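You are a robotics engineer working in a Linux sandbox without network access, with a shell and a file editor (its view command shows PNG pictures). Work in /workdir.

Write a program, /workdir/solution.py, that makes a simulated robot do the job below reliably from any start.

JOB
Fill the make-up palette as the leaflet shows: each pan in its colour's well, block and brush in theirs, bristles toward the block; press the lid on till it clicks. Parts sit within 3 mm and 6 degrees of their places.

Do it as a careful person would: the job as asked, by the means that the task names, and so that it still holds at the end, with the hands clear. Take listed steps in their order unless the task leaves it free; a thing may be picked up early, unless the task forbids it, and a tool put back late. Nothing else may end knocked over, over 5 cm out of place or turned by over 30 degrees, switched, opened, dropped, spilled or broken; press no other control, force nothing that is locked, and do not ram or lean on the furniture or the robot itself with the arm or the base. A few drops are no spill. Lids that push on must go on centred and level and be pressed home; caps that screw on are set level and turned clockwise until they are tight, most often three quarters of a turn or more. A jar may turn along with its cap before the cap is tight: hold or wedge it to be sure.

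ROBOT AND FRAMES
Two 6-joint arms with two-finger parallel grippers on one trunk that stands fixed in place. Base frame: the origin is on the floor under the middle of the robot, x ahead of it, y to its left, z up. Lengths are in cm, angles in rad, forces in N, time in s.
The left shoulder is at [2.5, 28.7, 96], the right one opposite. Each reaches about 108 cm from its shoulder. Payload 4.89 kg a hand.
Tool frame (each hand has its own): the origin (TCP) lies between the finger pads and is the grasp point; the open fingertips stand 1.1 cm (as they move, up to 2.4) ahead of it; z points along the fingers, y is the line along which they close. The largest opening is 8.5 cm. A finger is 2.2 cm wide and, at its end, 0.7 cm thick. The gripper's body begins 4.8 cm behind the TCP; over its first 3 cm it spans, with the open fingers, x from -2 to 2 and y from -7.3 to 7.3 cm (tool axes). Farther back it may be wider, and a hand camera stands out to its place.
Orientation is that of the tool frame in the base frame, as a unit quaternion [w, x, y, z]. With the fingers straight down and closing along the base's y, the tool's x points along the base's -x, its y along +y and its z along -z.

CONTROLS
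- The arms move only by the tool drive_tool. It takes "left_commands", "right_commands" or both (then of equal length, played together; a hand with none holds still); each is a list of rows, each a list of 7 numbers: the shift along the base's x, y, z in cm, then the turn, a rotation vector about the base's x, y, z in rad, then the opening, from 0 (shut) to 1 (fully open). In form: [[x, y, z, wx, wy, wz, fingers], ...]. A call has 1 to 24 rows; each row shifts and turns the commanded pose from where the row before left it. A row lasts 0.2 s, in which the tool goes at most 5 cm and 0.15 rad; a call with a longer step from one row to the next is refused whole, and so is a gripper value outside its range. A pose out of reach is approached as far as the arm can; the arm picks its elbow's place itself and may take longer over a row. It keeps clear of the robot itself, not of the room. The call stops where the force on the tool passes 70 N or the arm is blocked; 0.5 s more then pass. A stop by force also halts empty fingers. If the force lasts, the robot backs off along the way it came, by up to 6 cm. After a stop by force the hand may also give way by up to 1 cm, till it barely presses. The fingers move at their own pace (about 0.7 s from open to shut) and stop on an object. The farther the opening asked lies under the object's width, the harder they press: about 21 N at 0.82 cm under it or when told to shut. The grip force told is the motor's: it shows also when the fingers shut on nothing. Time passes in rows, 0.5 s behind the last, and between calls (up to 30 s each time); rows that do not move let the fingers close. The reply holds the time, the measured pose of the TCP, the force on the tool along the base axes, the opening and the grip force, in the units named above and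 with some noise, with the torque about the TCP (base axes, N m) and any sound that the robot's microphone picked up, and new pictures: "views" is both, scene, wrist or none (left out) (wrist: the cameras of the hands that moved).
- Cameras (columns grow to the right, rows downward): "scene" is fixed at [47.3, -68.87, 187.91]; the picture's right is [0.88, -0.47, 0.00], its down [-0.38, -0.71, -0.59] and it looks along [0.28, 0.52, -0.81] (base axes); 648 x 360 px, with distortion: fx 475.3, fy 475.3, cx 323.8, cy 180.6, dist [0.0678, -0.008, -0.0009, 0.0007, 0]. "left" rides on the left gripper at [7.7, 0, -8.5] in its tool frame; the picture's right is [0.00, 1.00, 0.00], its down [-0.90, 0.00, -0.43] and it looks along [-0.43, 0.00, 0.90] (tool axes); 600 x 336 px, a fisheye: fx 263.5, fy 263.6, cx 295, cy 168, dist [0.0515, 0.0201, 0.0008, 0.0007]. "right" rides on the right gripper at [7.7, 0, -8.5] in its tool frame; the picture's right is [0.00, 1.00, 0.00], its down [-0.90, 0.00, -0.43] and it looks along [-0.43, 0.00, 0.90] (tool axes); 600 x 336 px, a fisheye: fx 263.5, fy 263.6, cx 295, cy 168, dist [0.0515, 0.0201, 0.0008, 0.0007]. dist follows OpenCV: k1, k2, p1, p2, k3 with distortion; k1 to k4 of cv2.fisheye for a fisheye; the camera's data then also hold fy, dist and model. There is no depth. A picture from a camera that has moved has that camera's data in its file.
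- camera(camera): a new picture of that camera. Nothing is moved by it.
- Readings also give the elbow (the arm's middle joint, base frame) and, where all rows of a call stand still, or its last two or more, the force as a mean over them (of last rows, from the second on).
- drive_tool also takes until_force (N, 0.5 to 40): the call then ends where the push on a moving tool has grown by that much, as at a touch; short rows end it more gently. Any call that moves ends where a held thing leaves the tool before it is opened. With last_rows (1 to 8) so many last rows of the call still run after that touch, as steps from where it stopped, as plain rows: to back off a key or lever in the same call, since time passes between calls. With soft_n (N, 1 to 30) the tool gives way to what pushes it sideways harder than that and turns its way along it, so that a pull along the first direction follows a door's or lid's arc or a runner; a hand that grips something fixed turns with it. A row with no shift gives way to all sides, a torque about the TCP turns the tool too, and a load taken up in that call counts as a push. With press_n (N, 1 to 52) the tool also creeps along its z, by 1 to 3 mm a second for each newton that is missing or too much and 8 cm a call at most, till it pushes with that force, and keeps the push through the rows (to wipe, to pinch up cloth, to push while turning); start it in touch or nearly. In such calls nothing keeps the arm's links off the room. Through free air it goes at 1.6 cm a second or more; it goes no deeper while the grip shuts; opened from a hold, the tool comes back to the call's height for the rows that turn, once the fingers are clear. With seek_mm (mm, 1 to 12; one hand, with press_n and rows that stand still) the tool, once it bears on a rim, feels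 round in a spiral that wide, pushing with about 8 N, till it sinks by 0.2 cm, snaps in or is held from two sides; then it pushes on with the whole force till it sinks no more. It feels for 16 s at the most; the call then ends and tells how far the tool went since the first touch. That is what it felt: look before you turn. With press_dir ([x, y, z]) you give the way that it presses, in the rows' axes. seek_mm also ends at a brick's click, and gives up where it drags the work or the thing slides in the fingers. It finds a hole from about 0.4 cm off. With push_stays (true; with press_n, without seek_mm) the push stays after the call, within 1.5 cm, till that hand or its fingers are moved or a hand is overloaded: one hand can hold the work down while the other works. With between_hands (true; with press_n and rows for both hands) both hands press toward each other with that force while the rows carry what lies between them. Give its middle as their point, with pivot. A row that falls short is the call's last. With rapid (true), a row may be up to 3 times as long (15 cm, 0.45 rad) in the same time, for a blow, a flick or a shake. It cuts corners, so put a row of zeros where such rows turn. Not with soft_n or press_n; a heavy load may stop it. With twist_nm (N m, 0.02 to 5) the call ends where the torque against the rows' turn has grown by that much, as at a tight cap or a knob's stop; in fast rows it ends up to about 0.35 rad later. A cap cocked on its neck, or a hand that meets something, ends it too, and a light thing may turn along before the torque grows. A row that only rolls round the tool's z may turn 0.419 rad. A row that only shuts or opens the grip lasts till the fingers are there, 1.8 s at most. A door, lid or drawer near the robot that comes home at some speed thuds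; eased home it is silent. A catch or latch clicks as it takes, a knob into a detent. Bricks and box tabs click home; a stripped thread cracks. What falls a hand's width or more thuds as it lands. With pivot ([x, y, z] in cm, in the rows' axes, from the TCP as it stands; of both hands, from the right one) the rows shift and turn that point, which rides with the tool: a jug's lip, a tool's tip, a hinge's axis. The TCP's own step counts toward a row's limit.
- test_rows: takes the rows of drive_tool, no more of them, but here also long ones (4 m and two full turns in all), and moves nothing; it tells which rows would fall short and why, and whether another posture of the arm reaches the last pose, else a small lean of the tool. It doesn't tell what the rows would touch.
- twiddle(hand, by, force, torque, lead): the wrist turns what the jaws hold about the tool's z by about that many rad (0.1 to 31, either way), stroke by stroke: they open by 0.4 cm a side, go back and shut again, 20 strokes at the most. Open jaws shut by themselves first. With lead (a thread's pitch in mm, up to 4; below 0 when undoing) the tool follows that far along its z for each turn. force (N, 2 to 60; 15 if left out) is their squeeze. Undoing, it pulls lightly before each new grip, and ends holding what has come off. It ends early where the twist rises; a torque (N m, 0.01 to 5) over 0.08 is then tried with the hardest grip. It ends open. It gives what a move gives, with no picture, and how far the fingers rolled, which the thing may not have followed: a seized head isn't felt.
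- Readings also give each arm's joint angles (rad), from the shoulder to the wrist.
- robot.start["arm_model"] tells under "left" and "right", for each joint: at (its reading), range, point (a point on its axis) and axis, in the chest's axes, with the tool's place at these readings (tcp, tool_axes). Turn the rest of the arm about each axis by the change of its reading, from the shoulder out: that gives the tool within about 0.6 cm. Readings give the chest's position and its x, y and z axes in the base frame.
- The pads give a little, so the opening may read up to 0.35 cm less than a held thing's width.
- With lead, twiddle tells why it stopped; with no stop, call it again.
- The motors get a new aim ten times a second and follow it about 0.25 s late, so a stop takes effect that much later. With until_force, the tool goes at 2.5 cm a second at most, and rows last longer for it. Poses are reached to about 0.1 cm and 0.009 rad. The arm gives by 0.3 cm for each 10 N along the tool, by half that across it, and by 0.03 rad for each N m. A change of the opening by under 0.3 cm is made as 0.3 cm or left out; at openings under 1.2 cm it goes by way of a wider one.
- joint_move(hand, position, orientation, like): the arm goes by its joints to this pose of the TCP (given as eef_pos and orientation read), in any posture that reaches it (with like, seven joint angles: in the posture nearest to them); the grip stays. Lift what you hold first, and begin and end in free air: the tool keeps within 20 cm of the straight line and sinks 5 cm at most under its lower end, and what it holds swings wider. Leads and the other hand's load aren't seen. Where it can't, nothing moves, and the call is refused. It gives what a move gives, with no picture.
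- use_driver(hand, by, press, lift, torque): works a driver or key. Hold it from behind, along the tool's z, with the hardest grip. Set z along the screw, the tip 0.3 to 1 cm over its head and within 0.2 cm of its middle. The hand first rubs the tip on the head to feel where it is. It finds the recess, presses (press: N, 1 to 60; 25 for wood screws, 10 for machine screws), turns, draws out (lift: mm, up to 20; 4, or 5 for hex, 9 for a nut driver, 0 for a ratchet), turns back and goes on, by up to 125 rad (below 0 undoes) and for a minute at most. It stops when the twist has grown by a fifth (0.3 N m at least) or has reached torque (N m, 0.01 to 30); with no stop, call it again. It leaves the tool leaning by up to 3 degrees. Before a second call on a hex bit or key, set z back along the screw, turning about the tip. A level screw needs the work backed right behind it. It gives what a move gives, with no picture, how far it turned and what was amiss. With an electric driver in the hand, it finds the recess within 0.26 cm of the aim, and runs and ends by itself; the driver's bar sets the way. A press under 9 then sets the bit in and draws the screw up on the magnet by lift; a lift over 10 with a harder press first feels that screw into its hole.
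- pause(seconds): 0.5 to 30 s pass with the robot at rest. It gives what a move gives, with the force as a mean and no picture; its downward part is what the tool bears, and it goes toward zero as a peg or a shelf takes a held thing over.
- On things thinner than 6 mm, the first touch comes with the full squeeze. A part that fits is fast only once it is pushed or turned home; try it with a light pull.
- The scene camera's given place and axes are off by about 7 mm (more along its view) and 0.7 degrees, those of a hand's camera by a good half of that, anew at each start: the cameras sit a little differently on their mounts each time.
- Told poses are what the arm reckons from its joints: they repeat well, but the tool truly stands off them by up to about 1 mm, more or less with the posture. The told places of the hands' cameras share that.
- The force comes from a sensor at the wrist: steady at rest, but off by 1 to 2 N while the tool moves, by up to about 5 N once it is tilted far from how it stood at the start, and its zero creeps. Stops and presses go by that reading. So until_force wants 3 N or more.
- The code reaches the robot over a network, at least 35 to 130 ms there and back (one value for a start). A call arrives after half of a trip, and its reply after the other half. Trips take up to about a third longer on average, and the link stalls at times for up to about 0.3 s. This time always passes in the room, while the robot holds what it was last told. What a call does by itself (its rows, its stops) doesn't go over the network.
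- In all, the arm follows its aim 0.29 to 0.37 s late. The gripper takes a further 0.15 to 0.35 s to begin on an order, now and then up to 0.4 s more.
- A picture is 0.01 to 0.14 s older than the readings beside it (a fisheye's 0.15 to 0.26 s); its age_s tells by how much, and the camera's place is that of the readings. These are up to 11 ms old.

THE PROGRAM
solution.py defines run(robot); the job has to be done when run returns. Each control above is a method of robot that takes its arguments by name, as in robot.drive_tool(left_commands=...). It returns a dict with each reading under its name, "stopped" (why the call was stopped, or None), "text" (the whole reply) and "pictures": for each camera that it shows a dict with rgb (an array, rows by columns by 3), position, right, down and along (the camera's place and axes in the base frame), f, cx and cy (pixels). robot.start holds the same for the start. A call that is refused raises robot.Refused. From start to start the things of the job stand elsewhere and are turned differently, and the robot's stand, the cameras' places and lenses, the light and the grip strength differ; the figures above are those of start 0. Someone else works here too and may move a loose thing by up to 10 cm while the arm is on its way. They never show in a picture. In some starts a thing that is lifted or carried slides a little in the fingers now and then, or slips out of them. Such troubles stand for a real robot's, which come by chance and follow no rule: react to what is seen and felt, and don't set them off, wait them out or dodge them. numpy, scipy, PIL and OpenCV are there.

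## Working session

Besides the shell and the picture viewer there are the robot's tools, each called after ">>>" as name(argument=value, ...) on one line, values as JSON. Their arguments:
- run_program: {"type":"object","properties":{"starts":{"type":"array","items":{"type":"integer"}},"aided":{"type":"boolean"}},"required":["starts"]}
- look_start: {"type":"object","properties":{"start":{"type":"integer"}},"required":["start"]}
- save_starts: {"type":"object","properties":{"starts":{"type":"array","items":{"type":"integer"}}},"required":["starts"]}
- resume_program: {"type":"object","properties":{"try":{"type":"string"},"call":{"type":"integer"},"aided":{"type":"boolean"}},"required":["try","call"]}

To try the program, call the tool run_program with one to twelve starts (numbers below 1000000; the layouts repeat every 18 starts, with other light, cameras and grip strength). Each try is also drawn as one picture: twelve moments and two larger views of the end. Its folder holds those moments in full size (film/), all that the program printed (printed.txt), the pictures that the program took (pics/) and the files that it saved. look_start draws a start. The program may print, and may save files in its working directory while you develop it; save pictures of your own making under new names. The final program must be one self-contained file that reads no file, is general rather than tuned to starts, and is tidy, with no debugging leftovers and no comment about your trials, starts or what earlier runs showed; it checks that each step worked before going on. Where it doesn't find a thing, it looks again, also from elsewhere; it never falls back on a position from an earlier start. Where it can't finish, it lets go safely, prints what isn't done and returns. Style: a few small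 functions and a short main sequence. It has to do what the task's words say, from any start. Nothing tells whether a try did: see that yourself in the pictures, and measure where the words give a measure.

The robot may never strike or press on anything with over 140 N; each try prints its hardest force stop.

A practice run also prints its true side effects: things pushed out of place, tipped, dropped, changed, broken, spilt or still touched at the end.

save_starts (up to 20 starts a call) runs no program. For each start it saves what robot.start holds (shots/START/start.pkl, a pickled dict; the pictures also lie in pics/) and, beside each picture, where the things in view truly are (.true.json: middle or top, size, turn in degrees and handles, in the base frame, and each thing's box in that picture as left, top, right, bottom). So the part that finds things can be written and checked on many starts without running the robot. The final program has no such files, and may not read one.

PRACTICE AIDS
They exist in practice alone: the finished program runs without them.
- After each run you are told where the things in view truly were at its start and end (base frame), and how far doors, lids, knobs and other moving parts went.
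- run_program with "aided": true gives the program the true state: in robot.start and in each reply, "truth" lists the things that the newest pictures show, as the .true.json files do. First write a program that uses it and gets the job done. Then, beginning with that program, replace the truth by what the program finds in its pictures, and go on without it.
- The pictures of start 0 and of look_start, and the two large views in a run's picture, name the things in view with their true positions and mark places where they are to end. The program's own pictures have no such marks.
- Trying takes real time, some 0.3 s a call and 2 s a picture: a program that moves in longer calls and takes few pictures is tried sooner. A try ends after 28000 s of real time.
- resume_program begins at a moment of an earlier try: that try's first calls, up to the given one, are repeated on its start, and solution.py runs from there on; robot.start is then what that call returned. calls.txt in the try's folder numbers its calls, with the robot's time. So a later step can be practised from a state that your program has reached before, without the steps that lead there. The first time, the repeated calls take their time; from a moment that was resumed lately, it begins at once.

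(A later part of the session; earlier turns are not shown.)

```bash
cd /workdir/src; cat c_scene.py d_arm.py
```

```text
# ---------------------------------------------------------------- the table top

class Scene:
    """Where each thing was last seen, and what is already in its place."""

    def __init__(self):
        self.height, self.poses, self.sightings, self.seated = USUAL_TABLE, {}, {}, set()
        self.spots = np.zeros((0, 3))  # bare places on the table
        self.traces = {}  # where a hand last left each thing
        self.toppled = {}  # for things that aren't upright: the shape they now have
        self.askew = set()  # things that were found lying across others

    def shape(self, name):
        return self.toppled.get(name, name)

    def seat(self, name):
        return self.poses['case'] @ flat(*SEAT[name])

    def missing(self):
        return [name for name in PARTS if name not in self.seated]

    def on_case(self, name):
        """Whether a thing lies on the case, wholly or in part, without being in its place."""
        under = grid(*np.array(SIZE[name][:2]) / 2, 0.5)
        return name in self.poses.keys() - self.seated and self.within(apply(self.poses[name], under), ['case'], -0.2).any()

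    def roof(self):
        """A height that nothing but the leaflet stands above."""
        lid = self.poses.get('lid', flat(0, 0, self.height))
        return apply(lid, grid(12, 7.5, 1.5) + (0, 0, HANDLE_TOP))[..., 2].max()

    def off_seat(self, name, pose):
        """How far (cm) and by what angle a pose is from the thing's place."""
        offset = inverse(self.seat(name)) @ pose
        return np.linalg.norm(offset[:3, 3]), max(abs(wrap(yaw_of(offset), SAME_AFTER[name])), lean_of(offset))

    def within(self, points, names, margin=0.0):
        hit = np.zeros(points.shape[:-1], bool)
        for name in self.poses.keys() & names:
            local = apply(inverse(self.poses[name]), points)
            if name == 'leaflet':
                hit |= (local[..., 0] > 0.5) & (np.abs(local[..., 1]) < LEAFLET_HALF_WIDTH + 0.3 * local[..., 0] - 1)
            else:
                hit |= outside(local, np.array(SIZE[name]) / 2) < margin
        return hit

    def support(self, point):
        """The height of what a part lies on there."""
        for names, rise in ((TRAYS, TRAY_FLOOR), (['lid'], SIZE['lid'][2])):
            if self.within(point, names):
                return self.height + rise
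        return self.height

    def model(self, name, load=()):
        """A thing's edges without those that the seated parts, the trays' walls or the hand's load hide."""
        if name == 'case':
            parts = [(self.seat(part), np.add(SIZE[part], 0.1)) for part in self.seated - {'lid'}]
            plate = unhidden(case_model(self.seated), parts + list(load))
            return plate if self.missing() else lambda view, pose: plate(view, pose) + seated_pans(view, pose)
        walls = [(self.poses[tray] @ flat(*place, 0), size) for tray in self.poses.keys() & TRAYS for place, size in WALLS]
        return unhidden(MODEL[name], walls) if name == 'brush' else MODEL[name]

    def obstacles(self, name, points):
        """How far points are from one thing. Heights are better known than places, so they count more."""
        pose = self.seat(name) if name in self.seated else self.poses[name]
        local = apply(inverse(pose), points)
        if name == 'leaflet':
            front = local[:, 2] * np.tan(np.radians(LEAFLET_LEAN)) - local[:, 0]
            return np.maximum(front, np.abs(local[:, 1]) - LEAFLET_HALF_WIDTH) - 0.3

        def box(half, top, centre=(0, 0)):
            return np.maximum(outside(local, half, centre), 3 * (local[:, 2] - top))

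        half, top = np.array(SIZE[name]) / 2, SIZE[name][2]
        if name in TRAYS:
            rim = outside(local, half - 1.5) - 1.5
            wall = np.maximum(np.abs(rim + TRAY_WALL / 2) - TRAY_WALL / 2, 3 * (local[:, 2] - top))
            return np.minimum(wall, box(half, TRAY_FLOOR - 0.1))
        if name == 'case':
            return np.min([box(half, top - 0.15)] + [box(PEG_HALF, PEG_TOP, peg) for peg in PEGS], axis=0)
        if name == 'lid':
            return np.minimum(box(half, top), box(HANDLE_HALF, HANDLE_TOP))
        if name == 'brush':
            return box((BRISTLE_TIP / 2 + half[0] / 2, half[1]), top, (BRISTLE_TIP / 2 - half[0] / 2, 0))
        return box(half, top)

    def clearance(self, points, but=None):
        """The least distance from points to the table or to anything on it, except one thing."""
        gaps = [self.obstacles(name, points).min() for name in self.poses if name != but]
        return min(gaps + [3 * (points[:, 2].min() - self.height + 0.1)])

    def find_fixtures(self, views):
        """The leaflet, the trays and the bare spots of table where a thing can be put down."""
        case = self.poses['case'][:3, 3]

        def area(shift, half, height, step=0.25):
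            points = plane(case + (*shift, 0), half, self.height + height, step)
            return points, self.within(points, ['case'], 0.3)

        self.keep('leaflet', *search_leaflet(views, *area((12, 0), (14, 45), 0)), least=0.25)
        for name, side in zip(TRAYS, (1, -1)):
            score, pose = search_tray(views, *area((-3, 28 * side), (30, 27), 1))
            self.keep(name, score, fit(views, pose, tray_model, (0.8, 0.4, 0.2))[0], least=0.4)
        points, _ = area((-10, 0), (24, 45), 0, 1)
        bare = np.max([(np.abs(warmth(view.colours(points)) - 1.05) < 0.45) & view.sees(points) for view in views], axis=0)
        self.spots = points[::2, ::2][minimum_filter(bare, 11, mode='constant')[::2, ::2]]

    def keep(self, name, score, pose, least):
        log('keep', name, f'{score:.2f}', pstr(pose), terr(name, pose))  # dev
        if score >= least:
            self.poses[name] = pose
        return score >= least

    def find_lid(self, views):
        """Tells whether one of the views shows the lid lying flat on the table."""
        for view in views:
            (_, _, pose), = candidates([view], view.spot(self.height), (20, 29), ['lid'], self.off_table)
            pose, share = fit([view], pose, lid_model, (1, 0.5, 0.3, 0.15))
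            if self.keep('lid', share, pose, least=0.7):
                return True
        return False

    def off_table(self, points):
        return self.within(points, ['leaflet', 'case'])

    def find_fallen(self, views, name):
        """Search about a thing's trace at all heights and leans, and note the pose that the views agree on best."""
        def skip(points):
            return self.within(points, ['leaflet']) | self.within(points, self.seated, -0.8) & (points[0, 0, 2] < self.height + 2.7)

        fits, reaches = [], (1.2, 0.8) * (name == 'lid') + (0.6, 0.4, 0.2, 0.1)
        for shape in [name] + TUMBLED * (name in PANS):
            sightings = [sighting for rise in np.arange(0, 2.9, 0.4)
                         for sighting in candidates(views, (*self.traces[name][:2], self.height + rise), (11, 11), [shape], skip)]
            for _, score, guess in sorted(sightings, key=lambda sighting: -sighting[1])[:8]:
                for start in leanings(shape, guess) * int(score > 0.2):
                    pose, share = fit(views, start, MODEL[shape], reaches, UNROLLED if name == 'brush' else SPACE)
                    if share > (0.5 if name == 'brush' else 0.68) and self.believable(shape, pose, views):
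                        fits.append((share + 0.3 * (shape == UPTURNED and name == 'white'), shape, pose))
        for share, shape, pose in sorted(fits, key=lambda f: -f[0])[:1] + [f for k in {f[1] for f in fits} for f in [max((g for g in fits if g[1] == k), key=lambda g: g[0])] if len({f[1] for f in fits}) > 1]: log(' fallen', name, shape, f'{share:.2f}', pstr(pose), terr(name, pose @ flat(0, 0, SIZE[shape][2] / 2 - SIZE[name][2] / 2)))  # dev
        if fits:
            _, shape, pose = max(fits, key=lambda result: result[0])
            for other in [name] + [part for part in self.missing() if distance(self.poses.get(part, np.eye(4)), pose) < 1]:
                self.forget(other)
            self.poses[shape] = pose @ flat(0, 0, 0, 180 * (shape == STANDING and pose[0, 0] > 0))
            if shape != name:
                self.toppled[name] = shape
            if lean_of(pose) > 12 or self.on_case(shape):
                self.askew.add(shape)

    def believable(self, shape, pose, views):
        """Whether a thing can lie like this, and the views have its colours there."""
        top = apply(pose, (0, 0, SIZE[shape][2]))
        lowest = self.height + SIZE[shape][2] + WELL_FLOOR * self.within(top, ['case'], -0.8) - 0.35
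        if top[2] < lowest or lean_of(pose) > 48 or shape == 'lid':
            return top[2] > lowest and lean_of(pose) < 48
        showing = [view for view in views if view.sees(top) and shows(view, pose, shape)]
        return len(showing) >= 2 and (shape not in TUMBLED or shiny(showing, pose, shape))

    def rest(self, name, view, pose):
        """Slide a pose along the line of sight until the part lies on what is beneath it."""
        point = apply(pose, (0, 0, mark(name)))
        ray = (view.eye() - point) / (view.eye() - point)[2]
        return flat(*ray * (self.support(point) - pose[2, 3])) @ pose

    def find_parts(self, views, half, names):
        """Note where the views show these parts, up to `half` from their middles. Gives the scores of those shown."""
        sighted = {name: [] for name in names}
        for view in views:
            for name, score, pose in candidates([view], view.spot(self.height + TRAY_FLOOR / 2), half, names, self.off_table):
                if score > 0.15:
                    pose, share = self.refit(name, view, self.rest(name, view, pose))
                    known = name in self.poses and distance(pose, self.poses[name]) < 1.5
                    score *= share * plainness(view, pose, name) * (0.3 if wooden(view, pose, name) else 1)
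                    sighted[name].append((score + 0.15 * known, view, pose))
        found = {}
        for name, sightings in sighted.items():
            score, _, pose = max(sightings, key=lambda sighting: sighting[0], default=(0, 0, 0))
            if score > (0.35 if name in self.poses or name == 'white' else 0.2):
                self.note(name, pose, [view for _, view, other in sightings if distance(other, pose) < 1.5])
                found[name] = score
            log(' part', name, f'{score:.2f}', *((pstr(self.poses[name]), terr(name, self.poses[name])) if name in found else ('-',)))  # dev
            DEV['score'] = {**DEV.get('score', {}), name: score}  # dev
        return found

    def refit(self, name, view, pose, load=()):
        """The better of two fits: one that looks far for the edges and one that doesn't stray to a neighbour's."""
        model = self.model(name, load)
        return max((fit([view], pose, model, reaches) for reaches in ((0.8, 0.4, 0.2, 0.1), (0.35, 0.2, 0.1))),
                   key=lambda result: result[1])

    def follow(self, name, view, load=()):
        """Refit a thing to a picture. Tells whether it is still about where it was."""
        pose, share = self.refit(name, view, self.poses[name], load)
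        log(' follow', name, f'{share:.2f}', mstr(inverse(self.poses[name]) @ pose), terr(name, pose))  # dev
        found = share > {'lid': 0.55, 'brush': 0.4}.get(name, 0.7) and (name not in PARTS or shows(view, pose, name))
        if found:
            self.poses[name] = pose
        return found

    def sits(self, name, views):
        """Whether pictures show a part in its place. Where a pale part's edges aren't clear, what was felt counts."""
        doubt = LEVEL if len(views) == 1 else UNROLLED if name == 'brush' else SPACE
        pose, share = fit(views, self.seat(name), MODEL[name], (0.4, 0.2, 0.1), doubt)
        off, angle = self.off_seat(name, pose)
        log(' sits', name, f'{share:.2f} {off:.2f} {angle:.1f}', [int(shows(v, self.seat(name), name)) for v in views], mstr(inverse(self.seat(name)) @ pose), terr(name, self.seat(name)))  # dev
        close = off < {'block': 0.5, 'brush': 0.25}.get(name, 0.33) and angle < 6.5
        placed = close if share > 0.6 else name in self.seated - {'brush'}
        return placed and any(shows(view, self.seat(name), name) for view in views)

    def note(self, name, pose, views):
        """Fit a part to these views and to earlier ones; two of them tell whether it lies flat."""
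        earlier = self.sightings.get(name, []) if name in self.poses and distance(pose, self.poses[name]) < 1.5 else []
        self.sightings[name] = (earlier + views)[-3:]
        self.poses[name] = pose
        if len(self.sightings[name]) > 1:
            free, share = fit(self.sightings[name], pose, MODEL[name], (0.6, 0.4, 0.2, 0.1), SPACE)
            otherwise = lean_of(free) > 12 or abs(free[2, 3] - pose[2, 3]) > 1
            if share > 0.8 and name != 'brush' and otherwise and free[2, 3] > self.height - 0.3:
                self.poses[name] = free

    def forget(self, name):
        for key in (name, self.toppled.pop(name, name)):
            self.poses.pop(key, None)
            self.sightings.pop(key, None)
            self.seated.discard(key)
            self.askew.discard(key)


def plainness(view, pose, name):
    """The share of a pan's or the block's top that has one colour, shading aside; an empty well has a dot in it."""
    if name == 'brush':
        return float(shows(view, pose, name))
    if name in PANS and colour_name(face_colour(view, pose, name)) != name:
        return 0
    points = grid(*0.36 * np.array(SIZE[name][:2]), 0.1).reshape(-1, 3) + (0, 0, SIZE[name][2])
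    face = np.log(view.colours(apply(pose, points)))
    face -= points @ np.linalg.lstsq(points, face, rcond=None)[0]
    return np.mean(np.abs(face - np.median(face, axis=0)).max(-1) < 0.33) ** 2


def wooden(view, pose, name):
    """Whether what looks like the beige pan or the block is bare table, which is a little greener."""
    red, green, blue = face_colour(view, pose, name)
    return name in ('beige', 'block') and green ** 2 > 1.16 * red * blue


def shiny(views, pose, name):
    """Whether a top is bare metal, which is bright from above and dull from aside."""
    shades = [face_colour(view, pose, name).mean() for view in views]
    return max(shades) > 1.38 * min(shades)


def shows(view, pose, name):
    """Whether a picture has the part's colours at this pose; for the brush, a dark handle and a golden ferrule."""
    if name == 'brush':
        handle = view.colours(apply(pose, grid(2, 0.45, 0.15) + (0, 0, 0.9)))
        ferrule = view.colours(apply(pose, grid(0.6, 0, 0.1) + (3.3, 0, 0.8)))
        return np.percentile(handle.mean(-1), 15) < 0.55 and np.median(warmth(handle)) < 0.7 < warmth(ferrule).max() - 0.6
    return plainness(view, pose, name) > 0.62 and likeness(face_colour(view, pose, name), name) > 0.08
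# ------------------------------------------------------------------- the arms

DOWN = turn('y', 180)
FULL_OPENING = 8.52
HEADROOM = 1.25


class Trouble(Exception):
    """A step didn't work as meant."""


def tool_axes(yaw, tilt, roll=0):
    """Fingers down; tilted, they point along `yaw` and the camera sinks."""
    return turn('ZYX', (yaw, -tilt, roll)) @ DOWN


@cache
def hand_points(gap):
    """Points on the fingers, the knuckles, the body and the camera, in the tool frame."""
    tip, sides = tip_length(gap), (-1, 1)
    fingers = [(x, side * (gap / 2 + share * thick), tip - back)
               for back, thick in ((0, 0.7), (0.4, 0.8), (0.8, 0.9), (1.4, 1.1), (3, 1.7), (4.5, 3.2))
               for x in np.linspace(-1.1, 1.1, 5) for share in (0, 0.5, 1) for side in sides]
    knuckles = [(2 * x, side * (6.35 + 0.11 * gap), z) for x in sides for side in sides for z in (-5.5, -7.8)]
    body = [(4.2 * np.cos(a), 4.2 * np.sin(a), z) for a in np.arange(8) * np.pi / 4 for z in (-7, -14, -22)]
    camera = [(x, y, -7.3) for x in (6, 9.5) for y in (-2, 0, 2)]
    return np.array(fingers + knuckles + body + camera)


def raised(pose, by):
    return flat(0, 0, by) @ pose


class Arm:
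    def __init__(self, robot, side, scene):
        self.robot, self.side, self.scene = robot, side, scene
        self.reading, self.opening, self.partner = robot.start, 1.0, None
        self.mount, self.white, self.clicked = np.eye(4), 200, False
        self.camera = inverse(self.pose()) @ View(robot.start['pictures'][side]).told
        model = robot.start['arm_model'][side]
        points, axes = np.array(model['point']), np.array(model['axis'])

        def link(one, other, axis):
            return np.linalg.norm(np.cross(points[one] - points[other], axes[axis]))

        self.shoulder = points[0] + robot.start['chest position']
        self.span, self.wrist = link(3, 1, 1) + link(4, 3, 1), link(5, 6, 6)
        self.offset, self.hand = (points[5] - points[0]) @ axes[1], abs((model['tcp'] - points[5]) @ axes[6])
        self.outward = 1 if side == 'left' else -1

    def pose(self):
        w, x, y, z = self.reading[self.side + '_orientation']
        return frame(self.reading[self.side + '_eef_pos'], Rotation.from_quat((x, y, z, w)).as_matrix())

    def gap(self):
        return self.reading[self.side + '_finger_gap']

    def holds(self, width):
        return width - 0.7 < self.gap() < width + 0.25 and self.reading[self.side + '_finger_force'] > 1

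    def heading(self, pose):
        x, y, _ = pose[:3, 3] - self.hand * pose[:3, 2] - self.shoulder
        return np.degrees(np.arctan2(y, x) - np.arcsin(self.offset / max(np.hypot(x, y), 20)))

    def reaches(self, pose):
        """Whether the arm gets there without stretching out fully or winding up its wrist."""
        heading = self.heading(pose)
        elbow_axis = np.array([-np.sin(np.radians(heading)), np.cos(np.radians(heading)), 0])
        wrist = np.cross(pose[:3, 2], elbow_axis)
        wrist /= np.linalg.norm(wrist)
        arm = pose[:3, 3] - self.hand * pose[:3, 2] - self.wrist * wrist - self.offset * elbow_axis - self.shoulder
        return np.linalg.norm(arm) < self.span - 1.3 and abs(wrap(yaw_of(pose @ frame(axes=DOWN)) - heading)) < 150

    def angles(self, pose):
        """Yaw, tilt and roll, with the yaw counted the way that the wrist winds."""
        yaw, pitch, roll = Rotation.from_matrix(pose[:3, :3] @ DOWN).as_euler('ZYX', degrees=True)
        return np.array([self.heading(pose) + wrap(yaw - self.heading(pose)), -pitch, roll])

    def line(self, start, end, step=4.5):
        """Poses from one to another, a row apart."""
        first, last = (np.r_[pose[:3, 3], self.angles(pose)] for pose in (start, end))
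        count = int(max(np.linalg.norm((last - first)[:3]) / step, np.linalg.norm((last - first)[3:]) / 7.5)) + 1
        return [frame(row[:3], tool_axes(*row[3:])) for row in np.linspace(first, last, count + 1)[1:]]

    def drive(self, poses, rest=0, picture=False, **options):
        """Go through poses, a row each, then stand for `rest` rows. Gives why it stopped early, or None."""
        rows = []
        for before, after in zip([self.pose()] + poses, poses):
            spin = Rotation.from_matrix(after[:3, :3] @ before[:3, :3].T).as_rotvec()
            rows.append([*(after - before)[:3, 3].tolist(), *spin.tolist(), self.opening])
        rows += [[0, 0, 0, 0, 0, 0, self.opening]] * rest
        for first in range(0, len(rows), 24):
            if picture and first + 24 >= len(rows):
                options['views'] = 'wrist'
            try:
                self.reading = self.robot.drive_tool(**{self.side + '_commands': rows[first:first + 24]}, **options)
            except self.robot.Refused as refusal:
                raise Trouble(f'the {self.side} hand refused a move: {refusal}') from refusal
            self.clicked |= any(sound in str(self.reading.get('heard')) for sound in ('click', 'snap'))
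            if self.reading['stopped']:
                return self.reading['stopped']

    def set_gap(self, gap):
        self.opening = float(min(gap / FULL_OPENING, 1))
        self.drive([], rest=1)

    def view(self):
        return View(self.reading['pictures'][self.side], self.mount, self.white, self.pose(), self.gap())

    def lifted(self, pose, height):
        """The pose, raised if need be until the hand is that far above all things."""
        lowest = apply(pose, hand_points(self.gap()))[:, 2].min()
        return raised(pose, max(self.scene.roof() + height - lowest, 0))

    def route(self, goal, height):
        """Up, across and down; nearer to the robot where the leaflet is in the way."""
        start, hand = self.pose(), hand_points(max(self.gap(), self.opening * FULL_OPENING))
        ends = [self.lifted(pose, height) for pose in (start, goal)]
        for back in (0, 6, 12, 18):
            corners = [start, ends[0]] + [flat(-back, 0, 0) @ pose for pose in ends] + [ends[1], goal]
            poses = [pose for one, other in zip(corners, corners[1:]) if not np.allclose(one, other)
                     for pose in self.line(one, other)]
            points = np.vstack([apply(pose, hand) for pose in poses + [goal]])
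            clear = 'leaflet' not in self.scene.poses or self.scene.obstacles('leaflet', points).min() > 0
            if clear and all(self.reaches(pose) for pose in poses[1:-1]):
                break
        return poses

    def go(self, goal, height=HEADROOM, picture=False):
        self.partner.park()
        return self.travel(goal, height, picture)

    def travel(self, goal, height=HEADROOM, picture=False):
        """Go to a pose over everything on the table and check that the hand got there."""
        for _ in range(2):
            stopped = self.drive(self.route(goal, height), rest=3 * picture, picture=picture)
            if stopped:
                raise Trouble(f'the {self.side} hand was stopped: {stopped}')
            error = inverse(goal) @ self.pose()
            if np.linalg.norm(error[:3, 3]) < 0.5 and np.linalg.norm(error[:3, :3] - np.eye(3)) < 0.06:
                return self.view() if picture else None
            log('short', self.side, mstr(error), self.angles(goal).round(), goal[:3, 3].round(1))  # dev
        raise Trouble(f'the {self.side} hand fell short')

    def vantage(self, point, away, yaw=0, tilt=0):
        """A free pose from which the camera looks at a point, as near to this yaw and tilt as there is."""
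        hand = hand_points(FULL_OPENING)
        choices = itertools.product(range(-60, 61, 15), range(0, 50, 5), (0, 3, 6, 10))
        for swing, more, farther in sorted(choices, key=lambda choice: abs(choice[0]) / 2 + choice[1] + 2 * choice[2]):
            axes = tool_axes(yaw + swing, tilt + more)
            pose = frame(point - axes @ apply(self.camera, (0, 0, away + farther)), axes)
            points = apply(pose, hand)
            if self.reaches(pose) and points[:, 2].min() > self.scene.height + 4.2 and self.scene.clearance(points) > 1:
                return pose
        raise Trouble(f'the {self.side} hand has no view of {np.round(point[:2])}')

    def look(self, point, away, yaw=0, tilt=0):
        self.opening = 1.0
        return self.go(self.vantage(np.asarray(point), away, yaw, tilt), picture=True)

    def park(self):
        goal = frame((48, 42 * self.outward, self.scene.height + 22), tool_axes(0, 0))
        if distance(self.pose(), goal) > 3:
            self.travel(goal)

    def lower(self, goal, force, step):
        """Move slowly to a pose. Tells whether the hand met something first."""
        return bool(self.drive(self.line(self.pose(), goal, step), until_force=force))

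    def rub(self, over, inner, outer):
        """From a touch, press lightly and go round a spiral about a pose, so that a held thing finds its opening."""
        centre = raised(over, self.pose()[2, 3] - over[2, 3] - 0.12)
        radii = np.sqrt(np.linspace(inner ** 2, outer ** 2, round(440 * (outer ** 2 - inner ** 2)) + 2))
        self.drive([centre] + [frame(turn('z', 4500 * r)[:, 0] * r) @ centre for r in radii] + [centre])
```

```bash
cd /workdir/src; cat e_plan.py
```

```text
# ------------------------------------------------------------------- planning

# `tool` is the tool in the thing's frame once it is held, `skew` how the thing turns as the fingers shut,
# `deeper` how much farther down the fingers should go if nothing stops them, `tip` how it is turned to be put down.
Grip = namedtuple('Grip', 'tool skew width opening deeper cost tip', defaults=[np.eye(4)])
Stance = namedtuple('Stance', 'cost arm grip pose')
Move = namedtuple('Move', 'cost arm name grip source target final')
HOVER, POISE = 3.2, 2.0  # how far above a thing the empty hand stops to look, and above its target a held thing
BRUSH_LENGTH = BRISTLE_TIP + SIZE['brush'][0] / 2


def make_grips(yaw, centre, height, width, cost, twist=0, roll=0, tilts=range(0, 41, 5)):
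    """One way to hold a thing, at all tilts. The fingertips' lowest corner is at `height`."""
    spread = width / np.cos(np.radians(twist)) + 2.2 * abs(np.tan(np.radians(twist))) + 0.02 * abs(roll)
    deeper = 0.25 * (0.8 < height < 1)
    height += (spread / 2 + 0.7) * abs(np.sin(np.radians(roll)))
    skew = frame((*centre, 0.6), turn('ZX', (twist, roll))) @ flat(-centre[0], -centre[1], -0.6)
    for tilt, play in itertools.product(tilts, (1.3, 0.9, 0.5)):
        axes, corner = tool_axes(0, tilt), np.array([0.026 * tilt - 1.1, 0, height])
        tool = flat(*centre, 0, yaw) @ frame(corner - axes @ (1.1, 0, tip_length(width)), axes)
        strain = 0.02 * tilt + 0.05 * max(tilt - 20, 0) + 0.06 * abs(twist) + 0.45 * abs(roll)
        yield Grip(tool, skew, width, spread + play, deeper, cost + strain + {1.3: 0, 0.9: 0.3, 0.5: 1.8}[play])


@cache
def grips(name, purpose):
    """The ways to hold a thing, easiest first: to 'seat' it, to 'shift' it, or to 'roll' it by a quarter turn."""
    length, width, top = SIZE[name]
    if name in TUMBLED:
        angle, heights = (86, (0.3, 0.7)) if name == UPTURNED else (70, (1.5, 1.9))
        tip = frame((top / 2, 0, 0), turn('y', -angle)) @ flat(length / 2, 0, 0)
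        return [grip._replace(tip=tip) for height in heights
                for grip in make_grips(180, (0.5, 0), height, width, height, tilts=(angle - 58, angle - 50))]
    if purpose == 'roll':
        return [grip._replace(tip=frame((0, 0, 0.74), turn('x', -68 * side)) @ flat(0, 0, -0.5)) for side in (1, -1)
                for grip in make_grips(90 * side, (1.1, -0.73 * side), 0.17, BRUSH_LENGTH, 0, tilts=[10])]
    if name == 'lid':
        ways = [(0, (0, 0), 2.6, 2 * HANDLE_HALF[1], 0)]
    elif name == 'brush' and purpose == 'seat':
        ways = [(yaw, (0.43, 0), 0.2, width, 0) for yaw in (0, 180)]
    elif name == 'brush':
        ways = [(yaw, (along, 0), 0.2, width, 0.3 * abs(along), twist, roll) for yaw in (0, 180)
                for along in np.arange(-2, 3) * 0.65 for twist in (-35, -20, 0, 20, 35) for roll in (-15, 0, 15)]
        ways += [(yaw, (along, 0), 0.9, width, 3 + abs(along)) for yaw in (0, 180) for along in (-1.3, 0, 1.3)]
        ways += [(90 * side, (1.1, aside * side), 0.2, BRUSH_LENGTH, 2.5 + 2 * abs(aside))
                 for side in (1, -1) for aside in (-0.5, 0, 0.35, 0.7)]
    elif purpose == 'seat':
        ways = [(0, (0, 0), 0.58, width, 0), (0, (0, 0), 0.95, width, 4 if name in PANS else 1.5)]
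    else:
        ways = [(0, (along, 0), height, width, 2 * abs(along) + 4 * (height > 0.9), twist)
                for along in (-0.7, 0, 0.7) for height in (0.3, 0.95) for twist in (-20, 0, 20)]
    return sorted((grip for way in ways for grip in make_grips(*way)), key=lambda grip: grip.cost)


def variants(name, pose):
    return [pose @ flat(0, 0, 0, yaw) for yaw in range(0, 360, SAME_AFTER[name])]


def cheapest(options):
    return min(filter(None, options), key=lambda option: option.cost, default=None)


def finger_room(scene, name, tool, grip, opening):
    """The hand's least distance from other things, with the fingers open and shut."""
    return scene.clearance(apply(tool, np.vstack([hand_points(opening), hand_points(grip.width)])), but=name)


def stance(arm, name, pose, grip, taking, banned=()):
    """How the arm best takes the thing at a pose with this grip, or lets it go there."""
    options = []
    for variant in variants(name, pose):
        tool = variant @ grip.skew @ grip.tool if taking else variant @ grip.tool
        tried = any(np.abs(tool - other).max() < 0.2 for other in banned)
        if not tried and arm.reaches(tool) and arm.reaches(raised(tool, HOVER)):
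            room = finger_room(arm.scene, name, tool, grip, grip.opening if taking else grip.width + 0.5)
            if room > -0.15:
                winding = abs(arm.angles(tool)[0] - arm.heading(tool)) / 200
                options.append(Stance(np.interp(room, (-0.15, 0.05, 0.5), (12, 2.7, 0)) + winding, arm, grip, variant))
    return cheapest(options)


def direct(name, pose, endings, banned=()):
    """The best single move from a pose into the thing's place."""
    best = None
    for end in endings:
        if not best or end.cost + end.grip.cost < best.cost:
            start = stance(end.arm, name, pose, end.grip, True, banned)
            if start:
                move = Move(end.grip.cost + start.cost + end.cost, end.arm, name, end.grip, start.pose, end.pose, True)
                best = cheapest([best, move])
    return best


def bare_poses(arms, name):
    """Where a thing can be put down with room all round: the lid by the case, a part where both arms reach well."""
    scene, yaw = arms[0].scene, yaw_of(arms[0].scene.poses['case'])
    if name == 'lid':
        under, wanted, anchors, turns = apply(flat(0, 0, 0, yaw), grid(12, 7.5, 1.5)), 2.5, [scene.poses['case'][:3, 3]], [0]
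    else:
        under, wanted, anchors, turns = np.zeros(3), 6, [arm.shoulder for arm in arms], range(0, SAME_AFTER[name], 30)
    points = scene.spots[:, None] + under.reshape(-1, 3)
    room = np.min([scene.obstacles(other, points.reshape(-1, 3)) for other in scene.poses if other != name], axis=0)
    stretch = np.max([np.linalg.norm(scene.spots[:, :2] - anchor[:2], axis=1) for anchor in anchors], axis=0)
    spot = scene.spots[np.argmin(stretch + 12 * np.maximum(wanted - room.reshape(points.shape[:2]).min(1), 0))]
    return [flat(*spot, yaw + more) for more in turns]


def relay(arms, name, endings, banned, purpose='shift'):
    """The best move to a bare spot from where a second move ends in the thing's place."""
    scene, stops, best = arms[0].scene, bare_poses(arms, name), None
    onward = [1.5 + getattr(direct(name, stop, endings), 'cost', 20) for stop in stops]
    for grip, arm in itertools.product(grips(name, purpose), arms):
        if best and grip.cost + min(onward) > best.cost:
            break
        start = stance(arm, name, scene.poses[name], grip, True, banned)
        for stop, later in zip(stops, onward):
            end = start and stance(arm, name, stop @ grip.tip, grip, False)
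            if end:
                cost = grip.cost + start.cost + end.cost + later
                best = cheapest([best, Move(cost, arm, name, grip, start.pose, end.pose, False)])
    return best


def plan(arms, name, banned):
    """The next move of a thing: into its place, or to a spot from where that is easier."""
    scene = arms[0].scene
    endings = [end for grip in grips(name, 'seat') for arm in arms
               if (end := stance(arm, name, scene.seat(name), grip, False))]
    best, easiest = None, min((end.cost + end.grip.cost for end in endings), default=0)
    if scene.shape(name) in TUMBLED:
        best = relay(arms, scene.shape(name), [], banned, 'roll')
    else:
        if lean_of(scene.poses[name]) < 12 and not scene.on_case(name):
            best = relay(arms, name, endings, banned, 'roll') if name in scene.toppled else direct(name, scene.poses[name], endings, banned)
        if not best or best.final and best.cost > easiest + 2 and name != 'lid':
            best = cheapest([best, relay(arms, name, endings, banned)])
    if not best:
        raise Trouble(f'no way to take the {name}')
    return best
```

```bash
cd /workdir/src; cat f_steps.py; cat ../t14.py ../lg.py ../mk.py ../ed.py
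```

```text
# ---------------------------------------------------------------------- looking

def middle(pose):
    return pose[:3, 3].copy()


def locate_case(robot, arm):
    """Find the case from afar, then from close by."""
    scene = arm.scene
    table = plane((85, 5), (30, 45), scene.height + PLATE_TOP, 0.3)
    score, pose = search_case(View(robot.camera(camera='scene')['pictures']['scene']), table, range(-180, 180, 3))
    for centre in [middle(pose)] * int(score > 0.45) + [(80, y, scene.height) for y in (10, -10, 30)]:
        view = arm.look(centre, 26)
        score, pose = search_case(view, plane(centre, (26, 26), scene.height + PLATE_TOP, 0.25), range(-180, 180, 3))
        pose, share = fit([view], pose, case_model(), (0.8, 0.5, 0.3, 0.2), SPACE)
        log('case', f'{score:.2f} {share:.2f}', pstr(pose), terr('case', pose))  # dev
        if share > 0.7:
            scene.poses['case'] = flat(*middle(pose), yaw_of(pose))
            scene.height = pose[2, 3]
            return
    raise Trouble('the case is not to be seen')


def feel_height(arms):
    """Touch the case's plate between its wells, which tells the table's height."""
    scene = arms[0].scene
    spot = apply(scene.poses['case'], (-2.8, 2.2 * np.sign(np.sin(np.radians(yaw_of(scene.poses['case'])))), PLATE_TOP))
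    for arm, grip in itertools.product(arms, make_grips(0, (0, 0), 0, 0, 0)):
        high, low = (raised(flat(*spot) @ grip.tool, by) for by in (3, -2.5))
        if arm.reaches(high) and arm.reaches(low):
            arm.opening = 0.0
            arm.go(high)
            felt = arm.lower(low, 4, 0.15)
            arm.drive([], rest=2)
            height = apply(arm.pose(), hand_points(0))[:, 2].min() - PLATE_TOP
            log('height', height, scene.height, arm.side, arm.angles(low).round(), arm.reading[arm.side + '_contact_force'])  # dev
            arm.drive([raised(arm.pose(), 3)])
            if felt and height < scene.height + 2.5:
                scene.height = scene.poses['case'][2, 3] = height
                return
            break
    raise Trouble('the case was not felt where it was seen')


def overlook(arm, closely=False):
    """Pictures of this arm's side of the table."""
    near = ((8, 20), (8, 35), (-3, 36), (-16, 35), (-16, 20), (-3, 20)) if closely else ()
    views = []
    for ahead, aside in ((-12, 27), (5, 27)) + near:
        with suppress(Trouble):
            point = middle(arm.scene.poses['case']) + (ahead, aside * arm.outward, 0)
            views.append(arm.look(point, *((18, 0, 15) if (ahead, aside) in near else (27,))))
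    return views


def tune_camera(arm):
    """Learn how the hand's camera sits, and the colour of the light, from far and near pictures of the empty case."""
    scene, views, close = arm.scene, overlook(arm), []
    for yaw, tilt in ((-50, 0), (0, 25), (50, 0), (25, 15), (-25, 15), (0, 0)):
        close.append(arm.look(middle(scene.poses['case']), 20, yaw * arm.outward, tilt))
        if len(close) >= 3:
            mount, case, agreeing = calibrate(views + close, scene.poses['case'])
            log('mount', arm.side, mstr(mount), pstr(case), terr('case', case), len(agreeing))  # dev
            if len(agreeing) >= 4 and close[-1] in agreeing:
                arm.mount, scene.poses['case'] = mount, case
                arm.white = plate_colour([view for view in close if view in agreeing], case)
                return
    raise Trouble(f'the {arm.side} camera could not be tuned')


def set_up(robot, arms):
    """Measure the table and the cameras against the case; begin anew if the case is moved meanwhile."""
    for _ in range(5):
        try:
            locate_case(robot, arms[0])
            feel_height(arms)
            for arm in arms:
                tune_camera(arm)
            return
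        except Trouble as trouble:
            print(f'Once more: {trouble}.')
            log('TROUBLE', trouble)  # dev
    raise Trouble('the table could not be measured')


def find_case(arm):
    """Look at the case from above, and around for it if it has been moved. Gives the last view."""
    scene, last = arm.scene, arm.scene.poses['case']
    for ahead, aside in ((0, 0), (-15, 0), (-5, 15), (-5, -15), (0, 0)):
        view = arm.look(middle(scene.poses['case']), 22)
        if scene.follow('case', view):
            return view
        centre = middle(last) + (ahead, aside, 0)
        around = plane(centre, (28, 28), scene.height + PLATE_TOP, 0.25)
        score, pose = search_case(arm.look(centre, 30), around, yaw_of(last) + np.arange(-60, 61, 2))
        log('case', f'{score:.2f}', pstr(pose), terr('case', pose))  # dev
        if score > 0.3:
            scene.poses['case'] = pose
    raise Trouble('the case is not to be seen')


def circle_case(arm):
    """Pictures of the case from three sides, matched to each other."""
    scene = arm.scene
    views = [find_case(arm)]
    case = scene.poses['case']
    for yaw in (-50, 50):
        view = arm.look(middle(case), 22, yaw, 10)
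        if not scene.follow('case', view):
            raise Trouble('the case is not where it was')
        view.mount = inverse(view.told) @ case @ inverse(scene.poses['case']) @ view.told @ view.mount
        views.append(view)
        scene.poses['case'] = case
    return views


def look_closely(arms, name):
    """Search for a thing from five sides, about where a hand last left it."""
    scene, views = arms[0].scene, []
    if name in scene.traces:
        point = np.r_[scene.traces[name][:2], scene.height + 2]
        arm = min(arms, key=lambda arm: np.linalg.norm(arm.shoulder - point))
        for yaw, tilt in ((-75, 0), (-35, 28), (0, -15), (35, 28), (75, 0)):
            with suppress(Trouble):
                views.append(arm.look(point, 21, yaw, tilt))
    if len(views) > 1:
        scene.find_fallen(views, name)


def survey(arms, closely):
    """Look over the whole table anew: which parts sit in the case, and where everything else lies."""
    scene = arms[0].scene
    around = circle_case(arms[0])
    views = [arms[0].look(middle(scene.poses['case']) - (17, 0, 0), 27)] + around
    views += overlook(arms[0], closely) + overlook(arms[1], closely)
    scene.find_fixtures(views)
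    if not scene.find_lid(views):
        look_closely(arms, 'lid')
    if not scene.on_case('lid'):
        scene.seated = {name for name in PARTS if scene.sits(name, around)}
        for name in scene.missing():
            scene.forget(name)
        scores = scene.find_parts(views, (20, 29), scene.missing())
        for name in scene.missing():
            if scores.get(name, 0) < 0.5 or name == 'white':
                look_closely(arms, name)


# ------------------------------------------------------------ taking and placing

def nearest(name, pose, other):
    """Of the poses that look alike, the one most like another."""
    return min(variants(name, pose), key=lambda variant: np.abs(variant - other)[:3, :3].sum())


def aim(move):
    """Hover over the thing and look at it closely, else from above. Gives its pose, or None if the grip no longer fits."""
    arm, name, grip, scene = move.arm, move.name, move.grip, move.arm.scene
    near = [other for other in scene.missing() if other in scene.poses.keys() - scene.askew
            and distance(scene.poses[other], move.source) < 6 and not scene.on_case(other)]

    def hover():
        arm.opening = min(grip.opening / FULL_OPENING, 1)
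        return arm.go(raised(move.source @ grip.skew @ grip.tool, HOVER), picture=True)

    def seen(view):
        return name in scene.find_parts([view], (11, 11), near) or scene.follow(name, view) or name in scene.askew

    def room(source):
        return finger_room(scene, name, source @ grip.skew @ grip.tool, grip, grip.opening)

    if not seen(hover()):
        if not seen(arm.look(middle(move.source), 20)):
            raise Trouble(f'the {name} is not where it was')
        hover()
    source = nearest(name, scene.poses[name], move.source)
    change = np.abs(source - move.source)
    log(' aim', mstr(inverse(move.source) @ source), f'room {room(source):.2f}')  # dev
    fits = room(source) > min(room(move.source) - 0.1, 0.05)
    return source if fits and change.max() < 0.8 and change[:3, :3].max() < 0.2 else None


def take(move, source, banned):
    """Go down round the thing and shut the fingers. Gives its pose in the tool's frame."""
    arm, grip = move.arm, move.grip
    tool = source @ grip.skew @ grip.tool
    arm.drive(arm.line(arm.pose(), raised(tool, 1.5), 1), rest=1)
    arm.lower(raised(tool, -grip.deeper), 4, 0.25)
    log(' down', mstr(inverse(tool) @ arm.pose()), bool(arm.reading['stopped']), arm.reading[arm.side + '_contact_force'])  # dev
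    if arm.pose()[2, 3] < tool[2, 3] + 0.25:
        arm.set_gap(grip.width - 0.9)
        log(' gap', arm.gap(), arm.reading[arm.side + '_finger_force'], arm.reading[arm.side + '_contact_force'])  # dev
        if arm.holds(grip.width):
            held = inverse(grip.tool)
            held[[0, 2], 3] = (inverse(arm.pose()) @ source @ grip.skew)[[0, 2], 3]
            return held
        arm.set_gap(grip.opening)
    banned.append(tool)
    arm.drive([raised(arm.pose(), HOVER)])
    raise Trouble(f'the fingers did not get round the {move.name}')


def in_hand(view, name, held):
    """The thing's pose in the tool's frame; it may have slid along the pads or turned between them."""
    doubt = IN_FINGERS * (1, 1, 8 if name == 'lid' else 1, 1, 1, 1)
    pose, share = fit([view], view.tool @ held, held_model(name), (0.5, 0.3, 0.15, 0.1), doubt)
    log(' held', f'{share:.2f}', mstr(inverse(view.tool @ held) @ pose), terr(name, pose), 'gap', view.gap)  # dev
    return inverse(view.tool) @ pose if share > 0.5 else held


def check_hold(move):
    if not move.arm.holds(move.grip.width):
        raise Trouble(f'the {move.name} slipped out')


def touch_down(move, tool, start=None):
    """Lower the held thing till it meets something. Gives how far above a pose of the tool that was."""
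    arm = move.arm
    if start:
        arm.drive(arm.line(arm.pose(), raised(tool, start), 1), rest=1)
    check_hold(move)
    arm.lower(raised(tool, -1), 4, 0.12)
    log(' in', mstr(flat(*-tool[:3, 3]) @ arm.pose() @ frame(axes=tool[:3, :3].T)), bool(arm.reading['stopped']), arm.reading[arm.side + '_contact_force'])  # dev
    check_hold(move)
    return arm.pose()[2, 3] - tool[2, 3]


def sink(move, tool):
    """Where the held thing rests on a rim, feel for the opening. Tells whether it is all the way down."""
    if move.arm.pose()[2, 3] - tool[2, 3] < RIM[move.name] - 0.28:
        return True
    for spiral in ((0.04, 0.2), (0.16, 0.35)):
        move.arm.rub(tool, *spiral)
        if touch_down(move, tool) < RIM[move.name] - 0.16:
            return True
    return False


def insert(move, view, target, held):
    """Lower the held thing into its place. Gives whether it went in, and how it is thought to hang.

    One picture can't tell a slide down the pads from one along them; the height of the first touch does.
    """
    name = move.name
    tool = target @ inverse(in_hand(view, name, held))
    short = touch_down(move, tool, RIM[name] + 0.7)
    slide = short - (0.05 if name == 'brush' and short < 0.6 else RIM[name])
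    if 0.12 < slide < 0.6:
        held = inverse(view.tool) @ raised(view.tool @ held, -slide)
        tool = target @ inverse(in_hand(view, name, held))
        touch_down(move, tool, RIM[name] + 0.4)
    return sink(move, tool) and (name != 'lid' or press_home(move.arm, tool)), held


def set_down(move, held):
    """Carry the thing over its target, look at both, and lower it. Gives the target."""
    arm, name, scene, target = move.arm, move.name, move.arm.scene, move.target
    for _ in range(3):
        sabotage(move, raised(target @ inverse(held), POISE))  # dev
        view = arm.go(raised(target @ inverse(held), POISE), HEADROOM + 1.5 * (name in ('lid', STANDING)), picture=True)
        check_hold(move)
        if not move.final:
            down = touch_down(move, target @ inverse(in_hand(view, name, held)), 1.2) < 0.9
        elif scene.follow('case', view, [(view.tool @ held, np.add(SIZE[name], 0.3))] * (name != 'lid')):
            target, arm.clicked = nearest(name, scene.seat(name), target), False
            down, held = insert(move, view, target, held)
        else:
            raise Trouble('the case is not where it was')
        if down:
            return target
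    raise Trouble(f'the {name} does not go in')


def press_home(arm, tool):
    """Press the lid down till it clicks."""
    for force in (25, 38):
        arm.lower(raised(tool, -3.5), force, 0.17)
        log(' press', mstr(flat(*-tool[:3, 3]) @ arm.pose() @ frame(axes=tool[:3, :3].T)), arm.clicked, arm.reading[arm.side + '_contact_force'])  # dev
        if arm.clicked:
            return True
    return False


def let_go(arm, grip):
    arm.set_gap(grip.width + 0.5)
    arm.drive(arm.line(arm.pose(), raised(arm.pose(), HOVER), 1.2), rest=3, picture=True)
    return arm.view()


def put_back(move, tool):
    """Lay what the hand still holds down where it was taken from, or else right below."""
    arm = move.arm
    if arm.holds(move.grip.width):
        with suppress(Trouble):
            arm.go(raised(tool, HOVER))
        arm.lower(raised(arm.pose(), -8), 4, 0.25)
    let_go(arm, move.grip)


def carry(move, name, source, held):
    """Bring the held thing to its target and let go there; if that fails, put it back."""
    arm, scene, taken_at = move.arm, move.arm.scene, move.arm.pose()
    scene.forget(name)
    if name == 'brush' and 1.12 < arm.gap() < 1.3:
        scene.toppled[name] = name
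        move = move._replace(target=source, final=False) if move.final else move
    try:
        pose = set_down(move, held) @ inverse(move.grip.tip)
        view = let_go(arm, move.grip)
    except Trouble:
        put_back(move, taken_at)
        scene.poses[name] = source
        raise
    finally:
        scene.traces[name] = middle(arm.pose())
    if move.name == UPTURNED:
        scene.toppled[name] = STANDING
        if DEV.pop('forget', 0): raise Trouble('test')  # dev
    if move.name != STANDING:
        scene.poses[scene.shape(name)] = pose
    if move.final:
        scene.seated.add(name)
        if name != 'lid' and not (scene.follow('case', view) and scene.sits(name, [view])):
            raise Trouble(f'the {name} does not sit in its place')


def shift(arms, name, banned):
    """Make the thing's next move: into its place, or to where it is easier to take."""
    scene = arms[0].scene
    if scene.shape(name) not in scene.poses:
        raise Trouble(f'the {name} is not to be seen')
    pretend(scene, name)  # dev
    move = plan(arms, name, banned)
    log('MOVE', name, move.name * (move.name != name), desc(move))  # dev
    scene.traces.setdefault(name, middle(move.source))
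    source = aim(move)
    if source is not None:
        carry(move, name, source, take(move, source, banned))


def next_thing(scene, failures):
    """First whatever has fallen on the case, uppermost first; then the leaflet's order. What keeps failing waits."""
    def urgency(name):
        shape = scene.shape(name)
        return failures[name] // 4, -scene.poses[shape][2, 3] if scene.on_case(shape) else 0

    if DEV.get('only'): return next((n for n in DEV['only'] if n not in scene.seated), 'done')  # dev
    return 'lid' if scene.on_case('lid') else min(scene.missing() or ['lid'], key=urgency)


def check_filled(arm):
    views = circle_case(arm)
    amiss = [name for name in PARTS if not arm.scene.sits(name, views)]
    if amiss:
        raise Trouble(f'not in place: {", ".join(amiss)}')


def fill(arms):
    """Move one thing after another. After any trouble the whole table is looked over."""
    scene, banned, failures, troubled = arms[0].scene, defaultdict(list), Counter(), True
    for _ in range(120):
        name = next_thing(scene, failures)
        if 'lid' in scene.seated or failures[name] >= 8:
            return
        if name == 'done': return  # dev
        if sum(failures.values()) >= DEV.get('abort', 9): return log('NOTE abort')  # dev
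        try:
            if troubled or scene.shape(name) not in scene.poses:
                survey(arms, closely=bool(scene.sightings) and failures[name] % 2 == 0)
                name, troubled = next_thing(scene, failures), False
            elif name == 'lid' and not scene.on_case('lid'):
                check_filled(arms[0])
            shift(arms, name, banned[name])
        except Trouble as trouble:
            print(f'Once more: {trouble}.')
            log('TROUBLE', trouble)  # dev
            failures[name] += 1
            troubled = True


def run(robot):
    robot = Recorder(robot)  # dev
    scene = Scene()
    arms = [Arm(robot, side, scene) for side in ('left', 'right')]
    arms[0].partner, arms[1].partner = arms[1], arms[0]
    try:
        set_up(robot, arms)
        fill(arms)
    except Trouble as trouble:
        print(f'Stopped: {trouble}.')
    except Exception:  # dev
        log(traceback.format_exc()); print(traceback.format_exc())  # dev
    for arm in arms:
        with suppress(Trouble):
            arm.park()
    undone = [name for name in PARTS + ['lid'] if name not in scene.seated]
    print('Not in place: ' + ', '.join(undone) if undone else 'The palette is filled and shut.')
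from t9 import *
for s in map(int,sys.argv[1:] or range(18)):
    V=data(s); T=truth(V); c=C[s]; sc=Scene(); sc.poses['case']=c['case']; DEV['truth']=T
    S=[mkc(V[k],c) for k in ('sL0','sL1','sR0','sR1')]
    DEV['quiet']=len(sys.argv)!=2; t=time.time()
    sc.find_fixtures(S); sc.find_lid(S); sc.find_parts(S,(20,29),PARTS)
    print(s,f'{time.time()-t:.0f}s',{k:round(float(v),2) for k,v in DEV['score'].items() if v<.5},[(n,terr(n,sc.poses[n]) if n in sc.poses else None) for n in PARTS+['lid'] if n not in sc.poses or distance(sc.poses[n],tpose(T,n))>.75 or abs(sc.poses[n][2,3]-tpose(T,n)[2,3])>.2 or lean_of(sc.poses[n])>1],flush=True)
import sys,re,glob
def brief(f,pat=None):
    out=[];cur='';prev=''
    for l in open(f):
        m=re.match(r'\s*(\d+)\s+(\d+)s (.*)',l.rstrip())
        if not m: cur+=' '+l.strip()[:150]; continue
        n,t,x=m.groups(); x=x.strip(); w=x.split()[0]
        nums=re.findall(r'-?\d+\.?\d*',x)
        if w=='MOVE': out.append(cur); cur=f'{n} {t}s '+x[5:]
        elif w=='in': cur+=f' i{nums[2]}'
        elif w=='press': cur+=f' press{nums[2]}'
        elif w=='down' and abs(float(nums[2]))>.1: cur+=f' down{nums[2]}'
        elif w=='gap' and nums[0] not in('2.81','1.0'): cur+=f' g{nums[0]}'
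        elif w=='held' and (float(nums[0])<.7 or abs(float(nums[1]))>.25): cur+=f' h{nums[0]}/{nums[1]}'
        elif w=='follow' and (float(nums[0])<.78 or max(abs(float(nums[1])),abs(float(nums[2])))>.25): cur+=f' {x.split()[1]}:{nums[0]}/{nums[1]},{nums[2]}'
        elif w=='sits':
            many=x.count(',')>=2
            if '1' in x[x.index('['):x.index(']')] and (float(nums[1])>.22 or float(nums[2])>4 or float(nums[0])<.6) or not many and '[0]' in x: cur+=f' sits{"*"*many} {x.split()[1]} '+' '.join(nums[:3])+'[0]'*('[0]' in x)
        elif w in('TROUBLE','short','HEARD','Traceback','NOTE'): cur+=' !'+x.replace('TROUBLE ','').replace('the ','')[:(70 if w!='HEARD' else 14)].split(' right_')[0]
        elif w=='keep' and 'leaflet' in x: cur+=' [survey]'
        elif w=='part' and x.endswith('-') and prev!='aim?': cur+=' -'+x.split()[1]
    out.append(cur); out.append(f'end {n} {t}s')
    return [o for o in out if not pat or re.search(pat,o)]
if __name__=='__main__':
    for f in sorted(glob.glob(f'runs/{sys.argv[1]}/log.txt')):
        print('==',f); print('\n'.join(brief(f,sys.argv[2] if len(sys.argv)>2 else None)))
import sys,glob,re
src='\n\n'.join(open(f).read() for f in sorted(glob.glob('/workdir/src/[a-z]_*.py')))
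if 'final' in sys.argv: src=''.join(l for l in src.splitlines(True) if not l.rstrip().endswith('# dev'))
else: src+='\n\n'+open('/workdir/src/dev.py').read()
compile(src,'solution.py','exec'); open('/workdir/solution.py','w').write(src); print(len(src.splitlines()),'lines')
def sub(f,a,b):
    s=open('src/'+f).read(); assert s.count(a)==1,(f,a,s.count(a)); open('src/'+f,'w').write(s.replace(a,b))
def between(f,a,b,new):
    s=open('src/'+f).read(); i=s.index(a); j=s.index(b,i) if b else len(s); open('src/'+f,'w').write(s[:i]+new+s[j:])
```

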